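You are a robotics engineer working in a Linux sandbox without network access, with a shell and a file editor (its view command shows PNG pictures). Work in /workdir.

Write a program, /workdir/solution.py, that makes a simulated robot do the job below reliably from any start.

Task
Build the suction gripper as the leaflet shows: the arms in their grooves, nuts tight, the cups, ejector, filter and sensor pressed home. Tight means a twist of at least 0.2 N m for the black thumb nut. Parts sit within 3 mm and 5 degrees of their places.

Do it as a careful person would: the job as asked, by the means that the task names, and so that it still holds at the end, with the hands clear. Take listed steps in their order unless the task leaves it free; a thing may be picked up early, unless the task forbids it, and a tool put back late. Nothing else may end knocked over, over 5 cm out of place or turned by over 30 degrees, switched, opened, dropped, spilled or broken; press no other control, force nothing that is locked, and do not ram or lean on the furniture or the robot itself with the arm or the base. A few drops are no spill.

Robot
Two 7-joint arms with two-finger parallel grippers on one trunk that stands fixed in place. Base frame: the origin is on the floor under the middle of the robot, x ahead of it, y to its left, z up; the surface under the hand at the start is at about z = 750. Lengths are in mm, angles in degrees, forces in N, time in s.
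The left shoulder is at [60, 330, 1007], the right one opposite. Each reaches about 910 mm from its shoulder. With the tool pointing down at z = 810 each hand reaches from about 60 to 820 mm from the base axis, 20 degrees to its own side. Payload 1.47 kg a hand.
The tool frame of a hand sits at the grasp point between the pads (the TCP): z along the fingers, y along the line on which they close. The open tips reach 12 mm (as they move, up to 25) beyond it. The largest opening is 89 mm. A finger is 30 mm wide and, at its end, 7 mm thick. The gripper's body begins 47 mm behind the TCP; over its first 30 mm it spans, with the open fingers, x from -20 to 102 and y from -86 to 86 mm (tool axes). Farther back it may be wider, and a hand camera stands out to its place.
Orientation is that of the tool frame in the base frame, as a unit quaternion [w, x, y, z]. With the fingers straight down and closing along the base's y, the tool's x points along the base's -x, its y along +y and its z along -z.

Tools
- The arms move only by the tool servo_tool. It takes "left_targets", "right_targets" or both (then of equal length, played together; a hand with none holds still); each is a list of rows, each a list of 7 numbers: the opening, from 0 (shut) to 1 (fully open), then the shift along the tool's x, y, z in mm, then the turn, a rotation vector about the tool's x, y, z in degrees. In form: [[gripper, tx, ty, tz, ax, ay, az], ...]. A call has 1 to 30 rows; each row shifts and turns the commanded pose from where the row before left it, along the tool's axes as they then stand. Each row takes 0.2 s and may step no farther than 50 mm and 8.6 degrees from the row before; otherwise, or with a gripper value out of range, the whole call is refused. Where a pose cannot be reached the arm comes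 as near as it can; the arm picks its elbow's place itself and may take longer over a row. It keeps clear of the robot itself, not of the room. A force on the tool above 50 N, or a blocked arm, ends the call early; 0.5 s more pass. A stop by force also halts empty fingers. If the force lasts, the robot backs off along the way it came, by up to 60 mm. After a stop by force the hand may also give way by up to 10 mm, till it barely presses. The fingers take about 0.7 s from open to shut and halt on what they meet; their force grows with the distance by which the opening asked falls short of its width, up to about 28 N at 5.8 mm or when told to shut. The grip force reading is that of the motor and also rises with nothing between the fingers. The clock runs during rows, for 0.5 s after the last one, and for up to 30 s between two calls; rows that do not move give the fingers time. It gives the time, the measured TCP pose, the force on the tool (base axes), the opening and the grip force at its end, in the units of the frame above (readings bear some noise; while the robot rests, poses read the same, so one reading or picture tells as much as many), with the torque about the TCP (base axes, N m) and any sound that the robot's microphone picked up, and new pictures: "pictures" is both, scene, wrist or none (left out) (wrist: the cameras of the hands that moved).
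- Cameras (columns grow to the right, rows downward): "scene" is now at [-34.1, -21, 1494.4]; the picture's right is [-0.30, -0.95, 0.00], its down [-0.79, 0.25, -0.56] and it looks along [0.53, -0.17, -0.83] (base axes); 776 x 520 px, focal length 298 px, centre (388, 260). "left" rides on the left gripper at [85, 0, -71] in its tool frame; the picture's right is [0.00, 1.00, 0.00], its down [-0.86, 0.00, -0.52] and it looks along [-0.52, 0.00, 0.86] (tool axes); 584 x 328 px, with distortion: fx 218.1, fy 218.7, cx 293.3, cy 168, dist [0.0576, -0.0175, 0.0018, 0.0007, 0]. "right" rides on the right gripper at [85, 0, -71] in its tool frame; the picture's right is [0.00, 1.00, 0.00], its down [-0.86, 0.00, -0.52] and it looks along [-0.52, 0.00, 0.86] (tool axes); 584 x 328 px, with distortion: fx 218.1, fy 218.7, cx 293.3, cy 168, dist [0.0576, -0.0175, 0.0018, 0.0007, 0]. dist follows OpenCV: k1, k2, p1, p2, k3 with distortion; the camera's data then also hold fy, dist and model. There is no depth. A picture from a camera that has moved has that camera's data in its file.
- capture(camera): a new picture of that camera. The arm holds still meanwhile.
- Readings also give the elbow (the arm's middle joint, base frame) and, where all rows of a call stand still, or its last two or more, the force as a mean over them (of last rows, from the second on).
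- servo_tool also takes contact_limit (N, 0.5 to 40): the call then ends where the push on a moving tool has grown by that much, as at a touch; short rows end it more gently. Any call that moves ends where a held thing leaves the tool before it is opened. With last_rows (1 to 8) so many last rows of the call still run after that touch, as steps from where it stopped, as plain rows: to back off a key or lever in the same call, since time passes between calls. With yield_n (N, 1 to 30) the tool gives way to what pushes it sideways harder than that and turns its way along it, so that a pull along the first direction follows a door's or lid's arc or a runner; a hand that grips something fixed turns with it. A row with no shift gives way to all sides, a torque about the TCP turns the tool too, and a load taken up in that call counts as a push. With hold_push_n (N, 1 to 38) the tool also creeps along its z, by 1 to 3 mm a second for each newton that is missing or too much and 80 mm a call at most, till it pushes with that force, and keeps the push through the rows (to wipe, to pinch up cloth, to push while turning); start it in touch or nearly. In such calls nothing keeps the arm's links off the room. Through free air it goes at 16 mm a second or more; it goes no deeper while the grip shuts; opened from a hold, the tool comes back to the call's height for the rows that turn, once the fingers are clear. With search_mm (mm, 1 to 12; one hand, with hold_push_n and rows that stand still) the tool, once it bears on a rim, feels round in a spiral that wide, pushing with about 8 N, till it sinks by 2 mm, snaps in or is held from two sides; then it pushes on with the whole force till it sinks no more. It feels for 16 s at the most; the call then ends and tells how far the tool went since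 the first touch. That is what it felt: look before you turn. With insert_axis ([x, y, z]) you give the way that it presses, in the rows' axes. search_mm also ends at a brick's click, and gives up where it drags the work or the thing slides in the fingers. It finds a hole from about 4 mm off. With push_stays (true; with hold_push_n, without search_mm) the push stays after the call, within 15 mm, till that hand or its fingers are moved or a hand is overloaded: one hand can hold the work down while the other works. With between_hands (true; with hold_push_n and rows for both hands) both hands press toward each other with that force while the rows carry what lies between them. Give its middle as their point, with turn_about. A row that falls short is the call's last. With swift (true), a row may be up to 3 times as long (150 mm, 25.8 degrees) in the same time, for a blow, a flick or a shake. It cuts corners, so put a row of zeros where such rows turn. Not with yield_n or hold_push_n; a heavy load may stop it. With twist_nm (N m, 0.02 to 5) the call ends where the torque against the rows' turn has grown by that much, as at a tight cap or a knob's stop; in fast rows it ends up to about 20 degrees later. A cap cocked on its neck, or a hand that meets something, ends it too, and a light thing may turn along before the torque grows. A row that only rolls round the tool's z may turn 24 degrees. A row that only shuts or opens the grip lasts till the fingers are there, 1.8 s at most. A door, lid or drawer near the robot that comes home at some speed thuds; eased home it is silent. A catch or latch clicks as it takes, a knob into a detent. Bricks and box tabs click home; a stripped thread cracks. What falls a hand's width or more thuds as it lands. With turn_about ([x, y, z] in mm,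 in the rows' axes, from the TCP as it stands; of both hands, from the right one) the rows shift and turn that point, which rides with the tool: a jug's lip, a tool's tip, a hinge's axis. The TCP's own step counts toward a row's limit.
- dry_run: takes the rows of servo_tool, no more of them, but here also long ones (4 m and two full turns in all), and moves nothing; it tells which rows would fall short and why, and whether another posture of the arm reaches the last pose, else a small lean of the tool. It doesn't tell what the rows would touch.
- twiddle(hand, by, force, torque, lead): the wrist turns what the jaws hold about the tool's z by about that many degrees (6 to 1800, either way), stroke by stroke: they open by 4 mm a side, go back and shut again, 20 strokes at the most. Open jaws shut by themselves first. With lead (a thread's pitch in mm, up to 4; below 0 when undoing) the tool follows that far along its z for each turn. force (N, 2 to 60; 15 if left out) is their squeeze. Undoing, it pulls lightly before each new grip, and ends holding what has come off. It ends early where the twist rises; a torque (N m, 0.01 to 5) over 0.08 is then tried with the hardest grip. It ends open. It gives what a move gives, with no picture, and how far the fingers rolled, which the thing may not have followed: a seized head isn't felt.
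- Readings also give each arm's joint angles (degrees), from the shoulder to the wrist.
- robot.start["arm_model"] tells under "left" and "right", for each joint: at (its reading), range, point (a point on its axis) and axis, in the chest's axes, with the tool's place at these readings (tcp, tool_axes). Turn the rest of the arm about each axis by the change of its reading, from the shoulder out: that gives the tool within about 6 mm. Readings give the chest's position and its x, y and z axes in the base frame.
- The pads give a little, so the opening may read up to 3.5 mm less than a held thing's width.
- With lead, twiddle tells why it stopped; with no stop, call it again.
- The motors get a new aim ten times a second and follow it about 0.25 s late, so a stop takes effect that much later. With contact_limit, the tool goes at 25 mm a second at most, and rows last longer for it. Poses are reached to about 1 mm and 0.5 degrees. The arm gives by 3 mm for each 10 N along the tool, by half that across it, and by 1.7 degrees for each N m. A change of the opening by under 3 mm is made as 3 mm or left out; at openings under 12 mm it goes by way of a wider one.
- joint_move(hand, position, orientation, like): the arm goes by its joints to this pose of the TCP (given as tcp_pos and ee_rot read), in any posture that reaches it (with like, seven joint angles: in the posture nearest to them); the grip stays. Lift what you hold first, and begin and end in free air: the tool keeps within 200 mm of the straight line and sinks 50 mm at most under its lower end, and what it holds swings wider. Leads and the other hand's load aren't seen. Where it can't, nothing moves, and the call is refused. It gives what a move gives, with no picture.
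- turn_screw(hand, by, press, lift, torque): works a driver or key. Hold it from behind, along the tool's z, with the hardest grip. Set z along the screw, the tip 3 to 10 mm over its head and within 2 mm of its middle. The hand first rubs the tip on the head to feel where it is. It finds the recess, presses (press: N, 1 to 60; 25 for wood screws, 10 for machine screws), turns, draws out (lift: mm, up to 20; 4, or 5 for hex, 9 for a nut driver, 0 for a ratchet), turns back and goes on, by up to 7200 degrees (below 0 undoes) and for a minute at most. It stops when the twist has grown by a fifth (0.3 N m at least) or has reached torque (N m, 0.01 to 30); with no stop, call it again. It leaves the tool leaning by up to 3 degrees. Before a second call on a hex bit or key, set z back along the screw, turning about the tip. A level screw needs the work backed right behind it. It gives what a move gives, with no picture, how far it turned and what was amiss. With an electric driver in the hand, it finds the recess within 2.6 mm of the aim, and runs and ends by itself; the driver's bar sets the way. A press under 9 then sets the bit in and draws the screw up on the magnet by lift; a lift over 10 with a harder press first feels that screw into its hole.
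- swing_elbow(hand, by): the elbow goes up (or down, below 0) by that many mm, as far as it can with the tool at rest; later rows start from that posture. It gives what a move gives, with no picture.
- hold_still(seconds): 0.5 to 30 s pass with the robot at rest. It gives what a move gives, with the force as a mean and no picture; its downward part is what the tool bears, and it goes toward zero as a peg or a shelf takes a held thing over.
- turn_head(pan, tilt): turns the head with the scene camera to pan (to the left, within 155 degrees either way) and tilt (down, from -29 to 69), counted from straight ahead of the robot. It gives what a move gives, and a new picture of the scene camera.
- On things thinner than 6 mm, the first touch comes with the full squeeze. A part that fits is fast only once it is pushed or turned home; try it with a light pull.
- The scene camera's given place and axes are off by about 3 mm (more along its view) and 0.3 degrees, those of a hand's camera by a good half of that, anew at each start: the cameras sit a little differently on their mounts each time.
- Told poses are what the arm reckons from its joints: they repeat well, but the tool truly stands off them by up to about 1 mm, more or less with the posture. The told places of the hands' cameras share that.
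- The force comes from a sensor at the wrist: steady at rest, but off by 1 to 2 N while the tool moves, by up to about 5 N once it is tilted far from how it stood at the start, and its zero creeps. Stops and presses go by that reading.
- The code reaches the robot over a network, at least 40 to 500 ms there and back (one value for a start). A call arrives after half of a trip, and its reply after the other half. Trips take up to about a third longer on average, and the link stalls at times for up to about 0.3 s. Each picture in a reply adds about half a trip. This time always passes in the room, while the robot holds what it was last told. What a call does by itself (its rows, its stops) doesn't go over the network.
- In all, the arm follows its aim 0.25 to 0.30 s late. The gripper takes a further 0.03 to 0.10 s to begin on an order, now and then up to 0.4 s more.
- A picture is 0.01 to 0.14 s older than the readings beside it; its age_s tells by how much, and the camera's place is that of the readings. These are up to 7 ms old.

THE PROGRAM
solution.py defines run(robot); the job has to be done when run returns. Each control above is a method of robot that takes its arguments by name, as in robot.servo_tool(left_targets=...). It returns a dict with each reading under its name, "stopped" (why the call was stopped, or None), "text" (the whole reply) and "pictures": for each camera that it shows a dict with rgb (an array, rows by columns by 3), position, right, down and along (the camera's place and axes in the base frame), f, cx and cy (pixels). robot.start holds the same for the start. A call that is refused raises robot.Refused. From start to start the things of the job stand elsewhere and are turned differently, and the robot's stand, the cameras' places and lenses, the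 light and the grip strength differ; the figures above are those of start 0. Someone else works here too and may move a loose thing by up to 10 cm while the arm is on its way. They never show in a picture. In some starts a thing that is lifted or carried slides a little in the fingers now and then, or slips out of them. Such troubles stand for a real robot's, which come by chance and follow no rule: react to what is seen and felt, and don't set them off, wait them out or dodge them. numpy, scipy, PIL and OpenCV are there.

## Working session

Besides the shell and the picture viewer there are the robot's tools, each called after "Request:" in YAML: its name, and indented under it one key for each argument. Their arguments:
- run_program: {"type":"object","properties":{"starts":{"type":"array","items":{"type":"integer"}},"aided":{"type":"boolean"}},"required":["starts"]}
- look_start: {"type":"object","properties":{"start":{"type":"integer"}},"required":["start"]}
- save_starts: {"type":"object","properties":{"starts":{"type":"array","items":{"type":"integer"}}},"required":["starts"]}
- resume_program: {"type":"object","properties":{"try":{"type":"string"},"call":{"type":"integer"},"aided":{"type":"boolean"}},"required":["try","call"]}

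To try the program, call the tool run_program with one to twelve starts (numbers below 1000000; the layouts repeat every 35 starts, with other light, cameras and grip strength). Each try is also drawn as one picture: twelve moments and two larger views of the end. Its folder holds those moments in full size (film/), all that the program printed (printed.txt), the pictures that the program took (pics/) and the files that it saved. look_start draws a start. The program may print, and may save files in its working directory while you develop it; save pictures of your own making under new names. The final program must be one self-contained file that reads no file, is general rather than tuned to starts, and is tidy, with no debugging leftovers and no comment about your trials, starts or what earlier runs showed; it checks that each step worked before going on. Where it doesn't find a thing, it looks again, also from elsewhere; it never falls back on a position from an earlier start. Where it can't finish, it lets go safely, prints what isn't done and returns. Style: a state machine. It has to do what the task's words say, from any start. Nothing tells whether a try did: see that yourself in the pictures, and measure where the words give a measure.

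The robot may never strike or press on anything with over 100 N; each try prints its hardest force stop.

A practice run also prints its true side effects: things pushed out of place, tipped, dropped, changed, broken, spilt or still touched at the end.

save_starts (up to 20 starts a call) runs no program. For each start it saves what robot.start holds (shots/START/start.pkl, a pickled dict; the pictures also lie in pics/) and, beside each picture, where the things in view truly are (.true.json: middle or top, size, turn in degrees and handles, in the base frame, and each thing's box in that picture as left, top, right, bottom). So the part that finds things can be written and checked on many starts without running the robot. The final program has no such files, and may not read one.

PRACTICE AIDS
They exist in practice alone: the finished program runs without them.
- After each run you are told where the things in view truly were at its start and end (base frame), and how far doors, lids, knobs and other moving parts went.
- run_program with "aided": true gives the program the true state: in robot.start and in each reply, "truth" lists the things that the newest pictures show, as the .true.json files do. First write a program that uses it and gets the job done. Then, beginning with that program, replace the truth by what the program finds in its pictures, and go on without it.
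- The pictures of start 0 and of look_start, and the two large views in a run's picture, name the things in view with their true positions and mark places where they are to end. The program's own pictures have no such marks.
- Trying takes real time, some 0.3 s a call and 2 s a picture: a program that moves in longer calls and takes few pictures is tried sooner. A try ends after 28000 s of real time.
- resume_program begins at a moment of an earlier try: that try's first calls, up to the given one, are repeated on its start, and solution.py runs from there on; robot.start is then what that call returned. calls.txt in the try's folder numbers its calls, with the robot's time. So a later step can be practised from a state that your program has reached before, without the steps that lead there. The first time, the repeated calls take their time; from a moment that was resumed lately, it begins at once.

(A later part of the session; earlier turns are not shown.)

```bash
cd /workdir; python3 - <<'E'
import pickle, collections
A=pickle.load(open('tmp/truth0.pkl','rb'))
known=['long silver arm','short black arm','black thumb nut','blue bellows cup','orange flat cup','red ejector','white filter','green vacuum sensor']
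seen=collections.Counter()
for s in A:
    for t in A[s]:
        if t['name'] not in known and t['name']!='gripper body':
            seen[t['name']]+=1
            if seen[t['name']]<4: print(s,t)
        if t['name']=='gripper body' and s in(0,): print(t)
print(seen)
for s in A:
    for t in A[s]:
        if t['name'] in known[2:5] and t['tilt']!=0: print(s,t['name'],t['centre'],t['yaw'],t['tilt'],t['foot_top_z'])
for s in range(35):
    d=pickle.load(open(f'shots/{s}/start.pkl','rb'))
    print(s,d['left_tcp_pos'],d['right_tcp_pos'],d['chest position'],d['head pan, tilt'],d['pictures']['scene']['f'],d['pictures']['left']['f'],d['pictures']['left']['rgb'].shape, d['pictures']['scene']['rgb'].shape)
E
```

```text
{'name': 'gripper body', 'centre': [640.0, -170.0, 805.0], 'size': [270.0, 130.0, 94.0], 'yaw': -90.0, 'tilt': 0, 'foot_top_z': [758.0, 852.0], 'box': [239, 169, 376, 229]}
1 {'name': 'white antistatic t-shirt', 'centre': [598.0, -621.0, 793.0], 'corners': [[686.0, -553.0, 804.0], [485.0, -551.0, 753.0], [521.0, -743.0, 752.0], [722.0, -669.0, 755.0]], 'top_z': 880.0, 'own_corners': [[473.0, -627.0, 759.0], [618.0, -604.0, 752.0], [501.0, -726.0, 753.0], [516.0, -558.0, 751.0]], 'lies_open': 0.13, 'neck': [725.0, -649.0, 763.0], 'box': [237, 176, 347, 299]}
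6 {'name': 'white antistatic t-shirt', 'centre': [648.0, -671.0, 793.0], 'corners': [[736.0, -603.0, 804.0], [535.0, -601.0, 753.0], [571.0, -793.0, 752.0], [772.0, -719.0, 755.0]], 'top_z': 880.0, 'own_corners': [[523.0, -677.0, 759.0], [668.0, -654.0, 752.0], [551.0, -776.0, 753.0], [566.0, -608.0, 751.0]], 'lies_open': 0.13, 'neck': [775.0, -699.0, 763.0], 'box': [224, 202, 326, 318]}
7 {'name': 'folded white t-shirt', 'centre': [627.0, 484.0, 779.0], 'size': [286.0, 372.0, 20.0], 'yaw': -89.0, 'tilt': 0, 'foot_top_z': [770.0, 789.0], 'box': [465, 130, 600, 258]}
15 {'name': 'white antistatic t-shirt', 'centre': [598.0, -621.0, 793.0], 'corners': [[686.0, -553.0, 804.0], [485.0, -551.0, 753.0], [521.0, -743.0, 752.0], [722.0, -669.0, 755.0]], 'top_z': 880.0, 'own_corners': [[473.0, -627.0, 759.0], [618.0, -604.0, 752.0], [501.0, -726.0, 753.0], [516.0, -558.0, 751.0]], 'lies_open': 0.13, 'neck': [725.0, -649.0, 763.0], 'box': [221, 169, 337, 299]}
16 {'name': 'folded white t-shirt', 'centre': [627.0, 434.0, 779.0], 'size': [286.0, 372.0, 20.0], 'yaw': -89.0, 'tilt': 0, 'foot_top_z': [770.0, 789.0], 'box': [441, 124, 601, 248]}
Counter({'white antistatic t-shirt': 11, 'folded white t-shirt': 2})
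1 orange flat cup [577.0, -505.0, 762.0] -2.0 67 [740.0, 783.0]
4 orange flat cup [644.0, -502.0, 762.0] -1.0 68 [740.0, 784.0]
5 blue bellows cup [823.0, -357.0, 766.0] -49.0 180 [750.0, 782.0]
7 black thumb nut [433.0, 250.0, 763.0] 85.0 90 [745.0, 781.0]
8 blue bellows cup [816.0, -130.0, 771.0] -38.0 156 [747.0, 794.0]
11 black thumb nut [433.0, 32.0, 763.0] 5.0 90 [750.0, 776.0]
12 black thumb nut [435.0, 298.0, 763.0] 93.0 90 [750.0, 776.0]
12 blue bellows cup [821.0, -340.0, 766.0] -139.0 180 [750.0, 782.0]
13 orange flat cup [782.0, -382.0, 762.0] 95.0 69 [738.0, 786.0]
14 black thumb nut [434.0, 19.0, 763.0] 10.0 90 [750.0, 776.0]
15 blue bellows cup [825.0, -430.0, 766.0] -35.0 180 [750.0, 782.0]
16 black thumb nut [434.0, 64.0, 763.0] 95.0 90 [745.0, 781.0]
16 blue bellows cup [682.0, -546.0, 766.0] 91.0 180 [750.0, 782.0]
19 blue bellows cup [817.0, -74.0, 771.0] -118.0 155 [748.0, 794.0]
21 orange flat cup [786.0, -312.0, 762.0] -114.0 67 [734.0, 790.0]
21 blue bellows cup [827.0, -372.0, 766.0] -125.0 180 [750.0, 782.0]
23 blue bellows cup [792.0, -116.0, 763.0] 86.0 85 [741.0, 785.0]
23 blue bellows cup [826.0, -415.0, 766.0] -143.0 180 [750.0, 782.0]
29 blue bellows cup [867.0, -154.0, 771.0] -52.0 149 [747.0, 796.0]
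30 blue bellows cup [820.0, -384.0, 766.0] 100.0 180 [750.0, 782.0]
33 blue bellows cup [816.0, -105.0, 771.0] -168.0 156 [749.0, 792.0]
34 black thumb nut [440.0, 73.0, 761.0] -110.0 55 [741.0, 782.0]
0 [445.9, 124.7, 1028.0] [418.1, -199.4, 1083.9] [0.1, -0.0, 1007.0] [-17.3, 56.0] 297.9 218.1 (328, 584, 3) (520, 776, 3)
1 [383.3, 79.8, 1130.3] [320.9, -633.9, 1051.2] [0.1, -0.0, 1007.0] [-7.9, 50.3] 302.6 218.1 (328, 584, 3) (520, 776, 3)
2 [458.7, 59.1, 1004.1] [426.5, -321.3, 1038.2] [0.0, -0.1, 1007.0] [-8.0, 50.0] 394.7 218.1 (328, 584, 3) (520, 776, 3)
3 [385.1, 258.0, 1107.9] [379.2, -96.5, 1112.3] [0.0, -0.1, 1006.9] [-4.2, 52.7] 294.9 218.1 (328, 584, 3) (520, 776, 3)
4 [372.0, 122.0, 1070.2] [369.4, -130.2, 1096.4] [0.0, -0.0, 1007.0] [-10.5, 51.3] 354.7 218.1 (328, 584, 3) (520, 776, 3)
5 [384.5, 257.2, 1061.5] [380.6, -91.8, 1092.1] [0.0, 0.0, 1007.0] [3.2, 50.3] 333.1 218.1 (328, 584, 3) (520, 776, 3)
6 [370.0, 128.0, 1107.3] [310.2, -642.8, 1048.6] [0.1, -0.1, 1006.9] [-11.0, 53.4] 380.0 218.1 (328, 584, 3) (520, 776, 3)
7 [425.4, 273.5, 1027.8] [379.1, -98.3, 1102.0] [0.0, 0.0, 1007.1] [-8.9, 52.2] 397.2 218.1 (328, 584, 3) (520, 776, 3)
8 [439.4, 144.4, 1065.6] [371.1, -124.9, 1110.1] [0.1, -0.1, 1007.0] [-7.4, 49.0] 331.6 218.1 (328, 584, 3) (520, 776, 3)
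9 [356.9, 160.1, 1117.9] [430.5, -170.3, 1054.4] [-0.1, 0.1, 1007.0] [-13.3, 49.2] 393.2 218.1 (328, 584, 3) (520, 776, 3)
10 [356.0, 161.9, 1095.6] [439.2, -145.6, 1033.3] [-0.1, -0.0, 1007.1] [-5.3, 51.1] 329.1 218.1 (328, 584, 3) (520, 776, 3)
11 [368.6, 131.8, 1126.1] [397.6, -236.8, 1087.4] [0.1, -0.0, 1006.9] [-8.0, 46.8] 398.1 218.1 (328, 584, 3) (520, 776, 3)
12 [350.0, 175.4, 1127.2] [450.3, -106.4, 1029.6] [0.0, 0.0, 1007.0] [-2.1, 54.0] 379.9 218.1 (328, 584, 3) (520, 776, 3)
13 [411.2, 212.1, 1085.8] [476.0, -126.7, 1059.2] [0.3, 0.0, 1007.0] [-6.5, 52.0] 303.1 218.1 (328, 584, 3) (520, 776, 3)
14 [380.9, 91.8, 1117.7] [417.2, -200.0, 1031.0] [-0.0, 0.0, 1007.1] [-8.5, 51.4] 331.8 218.1 (328, 584, 3) (520, 776, 3)
15 [354.0, 168.7, 1127.0] [349.4, -606.7, 1036.4] [0.1, 0.1, 1006.9] [-9.4, 50.6] 304.8 218.1 (328, 584, 3) (520, 776, 3)
16 [401.6, 228.8, 1043.0] [377.3, -105.2, 1134.3] [-0.0, 0.0, 1007.1] [-7.2, 51.0] 399.3 218.1 (328, 584, 3) (520, 776, 3)
17 [377.6, 102.8, 1127.6] [398.1, -235.1, 1047.7] [-0.0, 0.1, 1007.0] [-12.2, 55.0] 350.4 218.1 (328, 584, 3) (520, 776, 3)
18 [380.0, 94.7, 1073.5] [333.4, -622.3, 1102.2] [0.0, 0.1, 1007.0] [-7.4, 52.7] 317.9 218.1 (328, 584, 3) (520, 776, 3)
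19 [390.8, 248.2, 1084.1] [390.8, -26.1, 1067.3] [-0.1, -0.1, 1007.0] [0.0, 52.8] 318.0 218.1 (328, 584, 3) (520, 776, 3)
20 [381.9, 87.2, 1077.2] [330.9, -624.5, 1037.7] [0.2, 0.1, 1007.0] [-9.5, 51.6] 331.6 218.1 (328, 584, 3) (520, 776, 3)
21 [369.6, 129.9, 1080.4] [414.8, -205.6, 1065.4] [-0.0, -0.0, 1007.2] [-7.4, 51.3] 301.6 218.1 (328, 584, 3) (520, 776, 3)
22 [382.9, 81.4, 1092.1] [314.8, -639.1, 1067.6] [0.0, 0.1, 1007.1] [-12.2, 51.5] 307.6 218.1 (328, 584, 3) (520, 776, 3)
23 [377.3, 267.9, 1065.1] [378.1, -103.7, 1121.3] [-0.0, -0.0, 1007.1] [-3.2, 50.7] 333.9 218.1 (328, 584, 3) (520, 776, 3)
24 [351.2, 173.4, 1110.8] [412.3, -209.7, 1070.1] [-0.2, 0.0, 1006.9] [-5.5, 53.5] 349.5 218.1 (328, 584, 3) (520, 776, 3)
25 [338.8, 197.7, 1111.4] [469.0, -645.1, 1031.6] [-0.1, -0.1, 1007.0] [-6.5, 41.2] 312.0 218.1 (328, 584, 3) (520, 776, 3)
26 [447.4, 270.6, 1083.7] [378.3, -573.2, 1093.4] [-0.1, 0.1, 1007.1] [-8.3, 58.1] 361.7 218.1 (328, 584, 3) (520, 776, 3)
27 [359.3, 153.8, 1119.7] [446.9, -672.0, 1004.2] [-0.1, -0.1, 1007.1] [-12.0, 52.0] 332.4 218.1 (328, 584, 3) (520, 776, 3)
28 [395.8, 240.3, 1044.3] [383.0, -80.8, 1054.9] [-0.0, 0.1, 1007.0] [4.1, 50.9] 299.7 218.1 (328, 584, 3) (520, 776, 3)
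29 [369.8, 128.1, 1131.2] [440.7, -679.0, 1004.7] [-0.1, -0.0, 1007.1] [-3.7, 51.7] 339.9 218.1 (328, 584, 3) (520, 776, 3)
30 [445.0, 126.5, 1051.6] [394.5, -241.7, 1107.2] [-0.0, -0.0, 1006.9] [-4.9, 52.3] 393.4 218.1 (328, 584, 3) (520, 776, 3)
31 [442.2, 136.8, 1041.6] [407.6, -219.5, 1035.2] [-0.0, -0.1, 1006.9] [-6.8, 50.2] 402.3 218.1 (328, 584, 3) (520, 776, 3)
32 [363.8, 142.8, 1108.8] [413.7, -206.7, 1072.4] [0.0, -0.1, 1007.1] [-11.1, 50.1] 316.3 218.1 (328, 584, 3) (520, 776, 3)
33 [412.9, 209.4, 1040.2] [373.2, -117.0, 1077.2] [0.1, -0.1, 1006.9] [-3.3, 51.6] 349.5 218.1 (328, 584, 3) (520, 776, 3)
34 [382.3, 84.7, 1105.4] [313.5, -640.3, 1124.6] [0.0, 0.2, 1006.9] [-19.3, 53.7] 293.4 218.1 (328, 584, 3) (520, 776, 3)
```

View /workdir/tmp/m1.png

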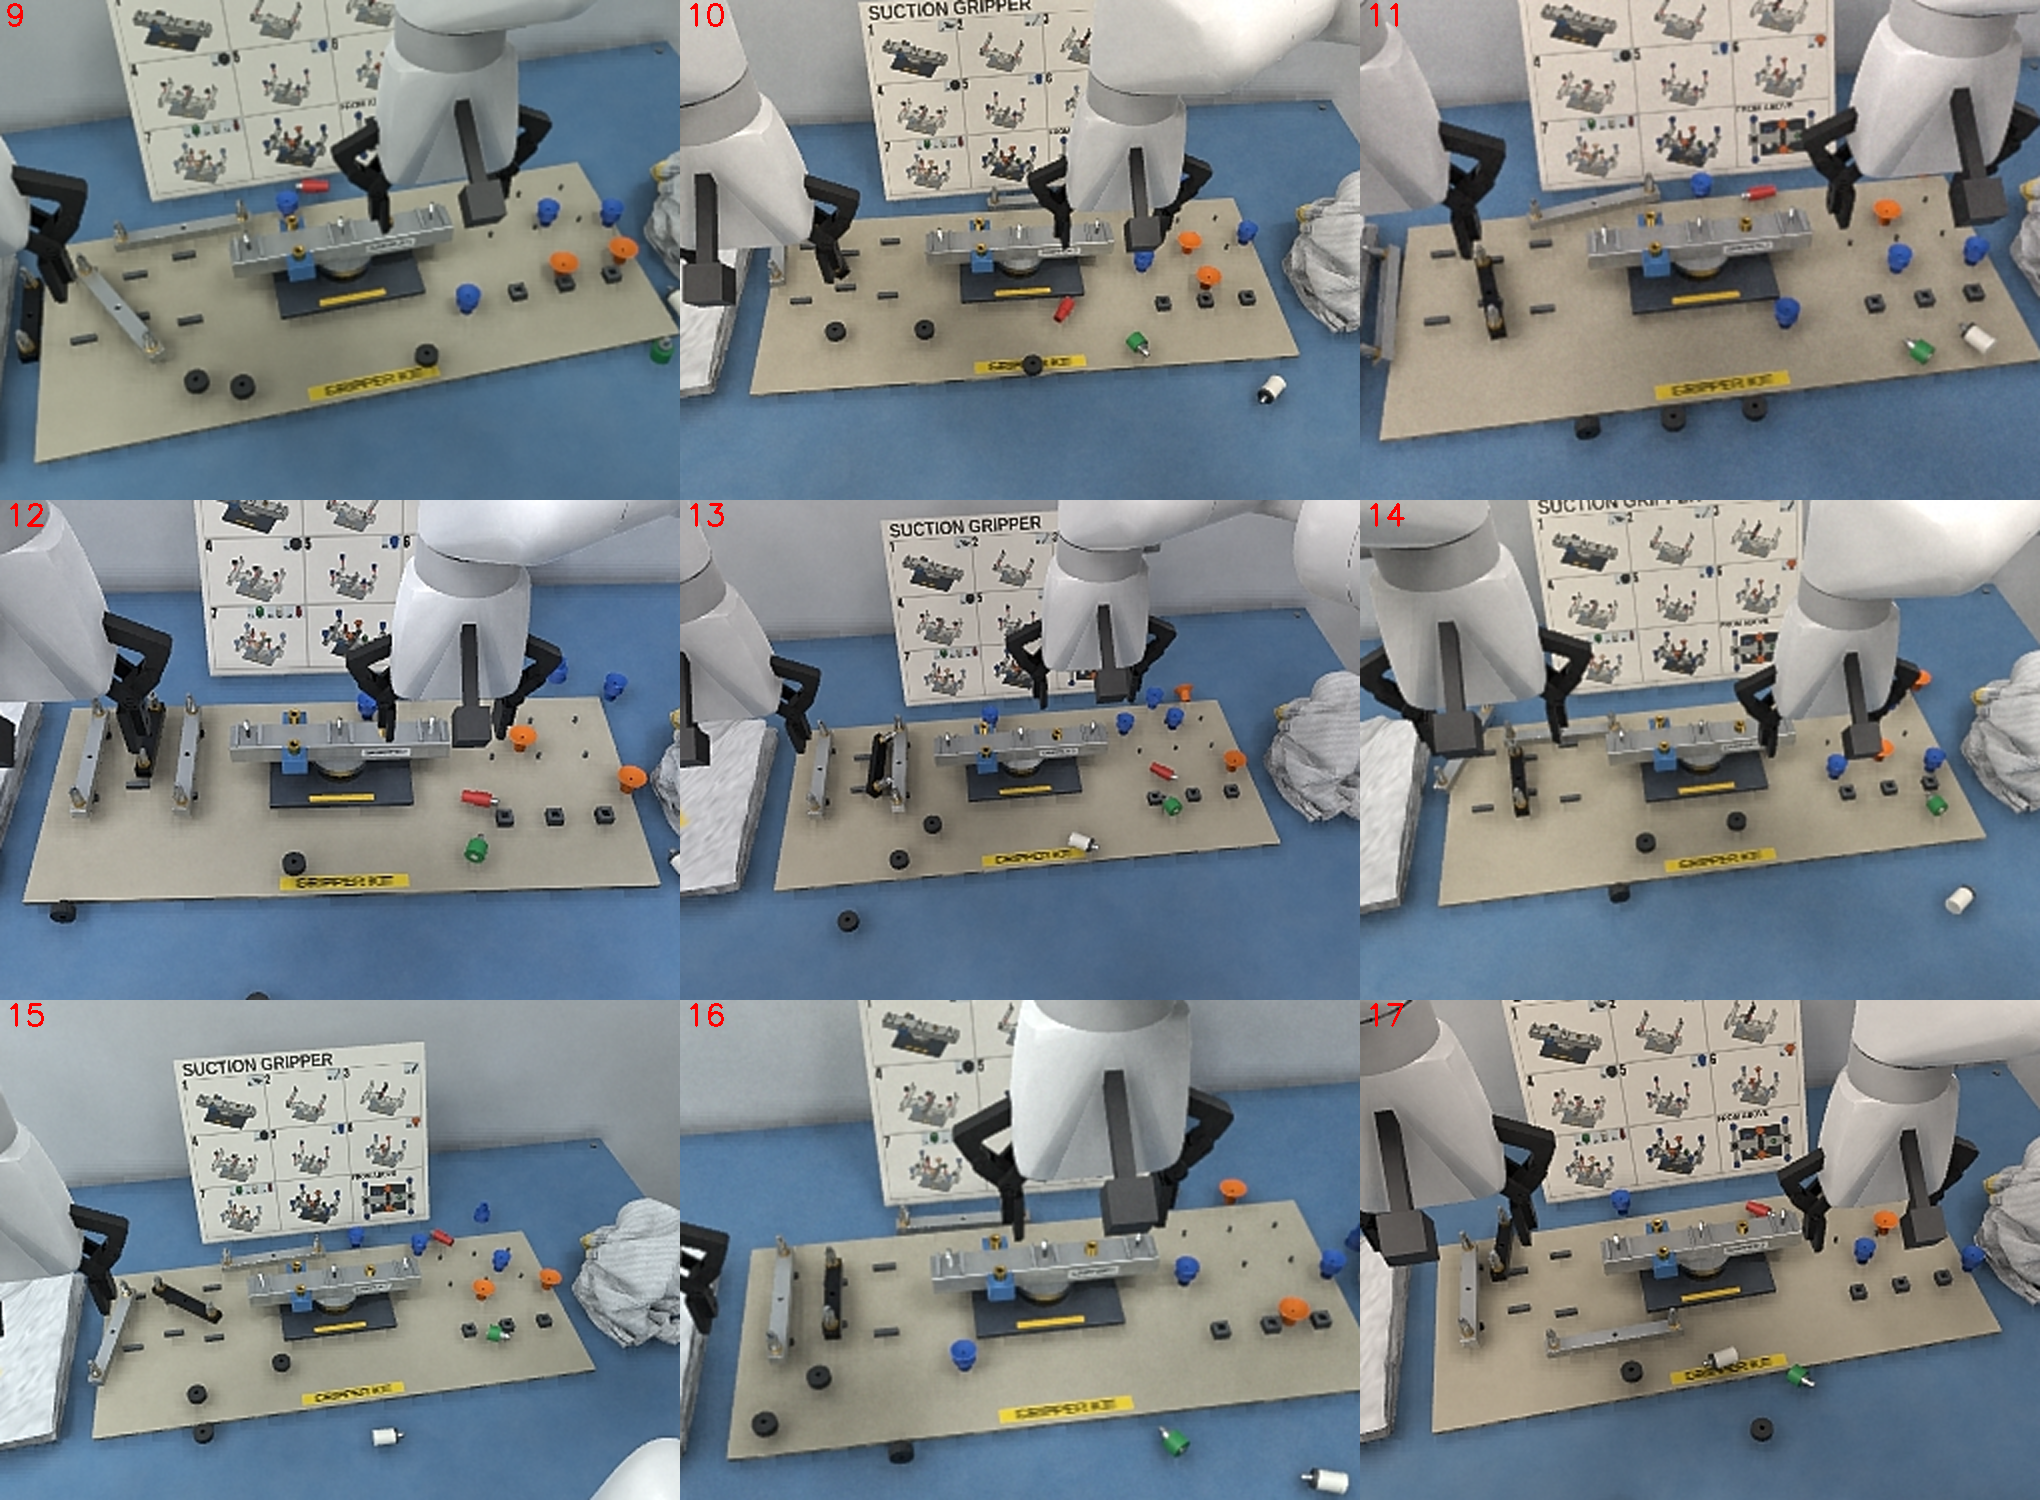

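```bash
cd /workdir; mkdir -p src; cat > src/exlib.py <<'E'
import numpy as np, time, pickle, os
from scipy.spatial.transform import Rotation as Rot
np.set_printoptions(precision=2, suppress=True, linewidth=160)
def quat_R(q): return Rot.from_quat([q[1],q[2],q[3],q[0]]).as_matrix()
def R_quat(R):
    q=Rot.from_matrix(R).as_quat(); return [float(q[3]),float(q[0]),float(q[1]),float(q[2])]
def rv(v): return Rot.from_rotvec(np.radians(np.array(v,float))).as_matrix()
DOWN=np.diag([-1.,1,-1])
def down(yaw=0,pitch=0): return rv([0,0,yaw])@rv([0,-pitch,0])@DOWN
CAMP=np.array([85,0,-71.]); CAMA=np.array([-0.518,0,0.8554])
class Bot:
    def __init__(s,robot):
        s.r=robot; s.last=robot.start; s.grip={'left':1.,'right':1.}; s.n=0
    def pose(s,h): return quat_R(s.last[h+'_ee_rot']),np.array(s.last[h+'_tcp_pos'],float)
    def call(s,name,**k):
        t=time.time(); r=getattr(s.r,name)(**k); s.n+=1
        if 'left_tcp_pos' in r: s.last=r
        s.dt=time.time()-t
        return r
    def rows(s,R0,p0,R1,p1,g,step=45,ang=8):
        w=Rot.from_matrix(R0.T@R1).as_rotvec(degrees=True)
        n=int(max(1,np.ceil(np.linalg.norm(p1-p0)/step),np.ceil(np.linalg.norm(w)/ang)))
        out=[];R=R0
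        for i in range(n):
            out.append([g]+list(map(float,R.T@(p1-p0)/n))+list(map(float,w/n))); R=R@rv(w/n)
        return out
    def go(s,h,p=None,R=None,g=None,pictures=None,step=45,ang=8,**k):
        R0,p0=s.pose(h)
        if g is not None: s.grip[h]=g
        R=R0 if R is None else R; p=p0 if p is None else np.array(p,float)
        rows=s.rows(R0,p0,R,p,s.grip[h],step,ang)
        while rows:
            kk=dict(k)
            if pictures and len(rows)<=30: kk['pictures']=pictures
            r=s.call('servo_tool',**{h+'_targets':rows[:30]},**kk); rows=rows[30:]
            if r['stopped']: print('stopped',r['stopped']); break
        R1,p1=s.pose(h)
        print(s.n,h,'go',p,'err',p1-p,Rot.from_matrix(R1@R.T).as_rotvec(degrees=True),'F',r[h+'_force'],'w',r[h+'_grip_width'],'t',r['time_s'],'dt %.1f'%s.dt)
        return r
    def look(s,h,tgt,dist,R):
        c=np.array(tgt,float)-R@CAMA*dist
        return s.go(h,c-R@CAMP,R,pictures='wrist')
E
cat > tmp/ex1.py <<'E'
def run(robot):
    print(os.getcwd(), os.listdir('.'), os.path.exists('/workdir/src'))
    b=Bot(robot)
    print(robot.start.get('truth'))
    r=b.go('left',[350,400,1050]); print(r['text']); print(r.keys())
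    b.go('right',[400,-450,1050])
    r=b.call('capture',camera='scene'); print(r['text'], r.keys(), b.dt)
    b.go('right',[550,-120,1050],down(0,0),pictures='wrist')
    b.look('right',[860,-120,880],260,down(0,45))
    b.look('right',[860,-120,880],200,down(0,45))
    b.look('right',[860,-200,830],160,down(0,35))
    b.go('right',[600,-120,1000],down(0,0))
    b.look('right',[640,-120,830],230,down(0,0))
    b.look('right',[640,-120,830],180,down(0,0))
    b.look('right',[640,-120,830],180,down(0,-25))
    b.go('right',[600,-120,1000],down(0,0))
    b.look('right',[640,-380,770],200,down(0,0))
    b.look('left',[655,138,770],200,down(0,0))
E
cat src/exlib.py tmp/ex1.py > solution.py
```

```text
(no output)
```

Request:
run_program:
  starts: [8]
  aided: true

```text
start 8: the program ran to its end; ended at 26 s after 14 calls; force stops 0; side effects: none; picture: runs/004_start8/film.png
truly, at the start (base frame, mm): long silver arm middle [655.0, 200.0, 788.0], turned -90.0 degrees; short black arm middle [655.0, 138.0, 788.0], turned -90.0 degrees; long silver arm middle [655.0, 76.0, 788.0], turned -90.0 degrees; black thumb nut middle [537.0, 142.0, 767.0], turned 74.0 degrees; blue bellows cup middle [792.0, -222.0, 766.0], turned 87.0 degrees; blue bellows cup middle [816.0, -130.0, 771.0], turned -38.0 degrees; black thumb nut middle [478.0, -60.0, 767.0], turned -131.0 degrees; orange flat cup middle [740.0, -429.0, 770.0], turned -166.0 degrees; orange flat cup middle [625.0, -362.0, 770.0], turned 120.0 degrees; black thumb nut middle [477.0, 107.0, 767.0], turned 5.0 degrees; blue bellows cup middle [567.0, -395.0, 774.0], turned 10.0 degrees; blue bellows cup middle [646.0, -477.0, 774.0], turned 163.0 degrees; red ejector middle [752.0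, -309.0, 767.0], turned 11.0 degrees; white filter middle [499.0, -266.0, 769.0], turned 0.0 degrees; green vacuum sensor middle [493.0, -362.0, 770.0], turned 97.0 degrees; gripper body middle [640.0, -120.0, 805.0], turned -90.0 degrees
truly, at the end (base frame, mm): long silver arm middle [655.0, 200.0, 788.0], turned -90.0 degrees; short black arm middle [655.0, 138.0, 788.0], turned -90.0 degrees; long silver arm middle [655.0, 76.0, 788.0], turned -90.0 degrees; black thumb nut middle [537.0, 142.0, 767.0], turned 74.0 degrees; blue bellows cup middle [792.0, -222.0, 766.0], turned 87.0 degrees; blue bellows cup middle [816.0, -130.0, 771.0], turned -38.0 degrees; black thumb nut middle [478.0, -60.0, 767.0], turned -131.0 degrees; orange flat cup middle [740.0, -429.0, 770.0], turned -166.0 degrees; orange flat cup middle [625.0, -362.0, 770.0], turned 120.0 degrees; black thumb nut middle [477.0, 107.0, 767.0], turned 5.0 degrees; blue bellows cup middle [567.0, -395.0, 774.0], turned 10.0 degrees; blue bellows cup middle [646.0, -477.0, 774.0], turned 163.0 degrees; red ejector middle [752.0, -309.0, 767.0], turned 11.0 degrees; white filter middle [499.0, -266.0, 769.0], turned 0.0 degrees; green vacuum sensor middle [493.0, -362.0, 770.0], turned 97.0 degrees; white antistatic t-shirt middle [598.0, -621.0, 793.0], its own corners (two of the hem, then the upper outer ends) [[473.0, -627.0, 759.0], [618.0, -604.0, 752.0], [501.0, -726.0, 753.0], [516.0, -558.0, 751.0]], the middle of its top edge [725.0, -649.0, 763.0], 13% lying open
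s: [52.3, -54.9, -41.0, 132.3, -32.6, 94.1, -156.8]
left_elbow: [-45.1, 523.0, 1207.9]
right_tcp_pos: [371.1, -124.9, 1110.0]
right_ee_rot: [0.0, 0.0, 1.0, 0.0]
right_force: [-0.1, 0.0, 0.1]
right_moment: [-0.01, -0.02, 0.0]
right_grip_width: 88.8
right_grip_force: 0.0
right_joint angles: [56.4, -21.1, -18.1, 113.2, -6.4, 86.9, -140.3]
right_elbow: [40.9, -388.1, 1297.9]
left joints allow a turn about the tool's z of: [70.0, -360.0]
chest position: [0.1, -0.1, 1007.0]
chest axes: [[1.0, 0.0, 0.0], [0.0, 1.0, 0.0], [0.0, 0.0, 1.0]]
head pan, tilt: [-7.4, 49.0]
dict_keys(['stopped', 'text', 'time_s', 'left_tcp_pos', 'left_ee_rot', 'left_force', 'left_moment', 'left_grip_width', 'left_grip_force', 'left_joint angles', 'left_elbow', 'right_tcp_pos', 'right_ee_rot', 'right_force', 'right_moment', 'right_grip_width', 'right_grip_force', 'right_joint angles', 'right_elbow', "left joints allow a turn about the tool's z of", 'chest position', 'chest axes', 'head pan, tilt', 'truth', 'pictures'])
2 right go [ 400. -450. 1050.] err [ 0.   0.  -0.6] [0.23 0.   0.11] F [0.1, 0.1, -0.4] w 88.8 t 5.0 dt 2.7
taken dict_keys(['stopped', 'text', 'taken', 'truth', 'pictures']) 1.2931585311889648
4 right go [ 550. -120. 1050.] err [ 0.5 -0.6 -0.1] [-0.23  0.11  0.  ] F [0.1, 0.0, 0.1] w 88.8 t 8.3 dt 4.1
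5 right go [ 717.81 -120.    951.93] err [-0.51 -0.6   0.87] [ 0.04  0.08 -0.11] F [0.2, 0.1, 0.3] w 88.8 t 10.1 dt 2.6
6 right go [ 776.08 -120.    937.62] err [ 0.52  1.6  -0.52] [ 0.06 -0.13  0.15] F [0.1, 0.1, 0.4] w 88.8 t 11.9 dt 2.5
7 right go [ 823.96 -200.    885.17] err [ 0.14 -1.1   0.03] [ 0.1   0.09 -0.33] F [0.0, -0.4, -0.2] w 88.8 t 13.3 dt 2.2
8 right go [ 600. -120. 1000.] err [-0.9  0.9 -1.1] [-0.23 -0.34  0.23] F [-0.2, -0.1, -0.4] w 88.8 t 15.2 dt 2.0
9 right go [ 605.86 -120.    955.74] err [-0.26 -1.   -0.94] [-0.11  0.23  0.23] F [-0.2, 0.0, -0.3] w 88.8 t 16.1 dt 2.1
10 right go [ 631.76 -120.    912.97] err [0.64 0.3  1.23] [ 0.    0.11 -0.34] F [0.0, 0.1, 0.2] w 88.8 t 17.1 dt 1.6
11 right go [ 667.6  -120.    908.68] err [-11.5   -0.1    1.52] [ 0.2  -7.75 -0.16] F [-0.1, 0.2, -0.2] w 88.8 t 18.5 dt 2.4
12 right go [ 600. -120. 1000.] err [-1.3 -0.5 -1.5] [-0.11  0.34  0.  ] F [-0.2, -0.7, -0.5] w 88.8 t 20.1 dt 1.6
13 right go [ 621.4  -380.    870.08] err [2.4  1.9  1.02] [-0.23 -0.23  0.11] F [-0.1, 0.1, 0.1] w 88.8 t 22.9 dt 3.2
14 left go [636.4  138.   870.08] err [-0.1   1.5   0.42] [ 0.    0.   -0.11] F [-0.2, 0.4, 0.0] w 88.8 t 26.3 dt 4.0
```

```bash
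cd /workdir; ls -R runs/004_start8; head -c 600 runs/004_start8/printed.txt; echo; cat runs/004_start8/calls.txt | cut -c1-250; cat > tmp/grid.py <<'E'
import cv2, numpy as np, sys
# grid.py out cols scale files...
out,cols,sc=sys.argv[1],int(sys.argv[2]),float(sys.argv[3])
ims=[]
for f in sys.argv[4:]:
    im=cv2.imread(f); im=cv2.resize(im,None,fx=sc,fy=sc,interpolation=cv2.INTER_CUBIC if sc>1 else cv2.INTER_AREA)
    cv2.putText(im,f.split('/')[-1][:-4],(3,14),0,0.5,(0,0,255),1); ims.append(im)
H=max(i.shape[0] for i in ims);W=max(i.shape[1] for i in ims)
ims=[cv2.copyMakeBorder(i,0,H-i.shape[0],0,W-i.shape[1],cv2.BORDER_CONSTANT) for i in ims]
while len(ims)%cols: ims.append(np.zeros_like(ims[0]))
cv2.imwrite(out,np.vstack([np.hstack(ims[i:i+cols]) for i in range(0,len(ims),cols)]))
E

```

```text
runs/004_start8:
calls.txt
film
film.png
pics
printed.txt
solution.py

runs/004_start8/film:
00_0s.png
01_0s.png
02_5s.png
03_5s.png
04_10s.png
05_10s.png
06_15s.png
07_15s.png
08_23s.png
09_23s.png
10_26s.png
11_26s.png

runs/004_start8/pics:
000_left.json
000_left.png
000_right.json
000_right.png
000_scene.json
000_scene.png
003_scene.json
003_scene.png
004_right.json
004_right.png
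005_right.json
005_right.png
007_right.json
007_right.png
008_right.json
008_right.png
011_right.json
011_right.png
012_right.json
012_right.png
013_right.json
013_right.png
015_right.json
015_right.png
017_left.json
017_left.png
/workdir/runs/004_start8 ['.link', 'solution.py', 'printed.txt', 'pics'] True
[{'name': 'long silver arm', 'centre': [655.0, 200.0, 788.0], 'size': [20.0, 180.0, 45.0], 'yaw': -90.0, 'tilt': 0, 'foot_top_z': [766.0, 811.0]}, {'name': 'short black arm', 'centre': [655.0, 138.0, 788.0], 'size': [20.0, 124.0, 45.0], 'yaw': -90.0, 'tilt': 0, 'foot_top_z': [766.0, 811.0]}, {'name': 'long silver arm', 'centre': [655.0, 76.0, 788.0], 'size': [20.0, 180.0, 45.0], 'yaw': -90.0, 'tilt': 0, 'foot_top_z': [766.0, 811.0]}, {'name': 'black thumb nut', 'centre': [537.0, 142.0, 767.0], 'size': [26.0, 26.0, 19
1 2.8 s servo_tool
2 5.0 s servo_tool
3 5.0 s capture
4 8.3 s servo_tool
5 10.1 s servo_tool
6 11.9 s servo_tool
7 13.3 s servo_tool
8 15.2 s servo_tool
9 16.1 s servo_tool
10 17.1 s servo_tool
11 18.5 s servo_tool
12 20.1 s servo_tool
13 22.9 s servo_tool
14 26.3 s servo_tool
```

```bash
cd /workdir; P=runs/004_start8/pics; python3 tmp/grid.py tmp/g.png 1 3 $P/007_right.png $P/008_right.png;  python3 tmp/grid.py tmp/g2.png 2 1.7 $P/004_right.png $P/011_right.png $P/012_right.png $P/013_right.png $P/015_right.png $P/017_left.png
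```

```text
(no output)
```

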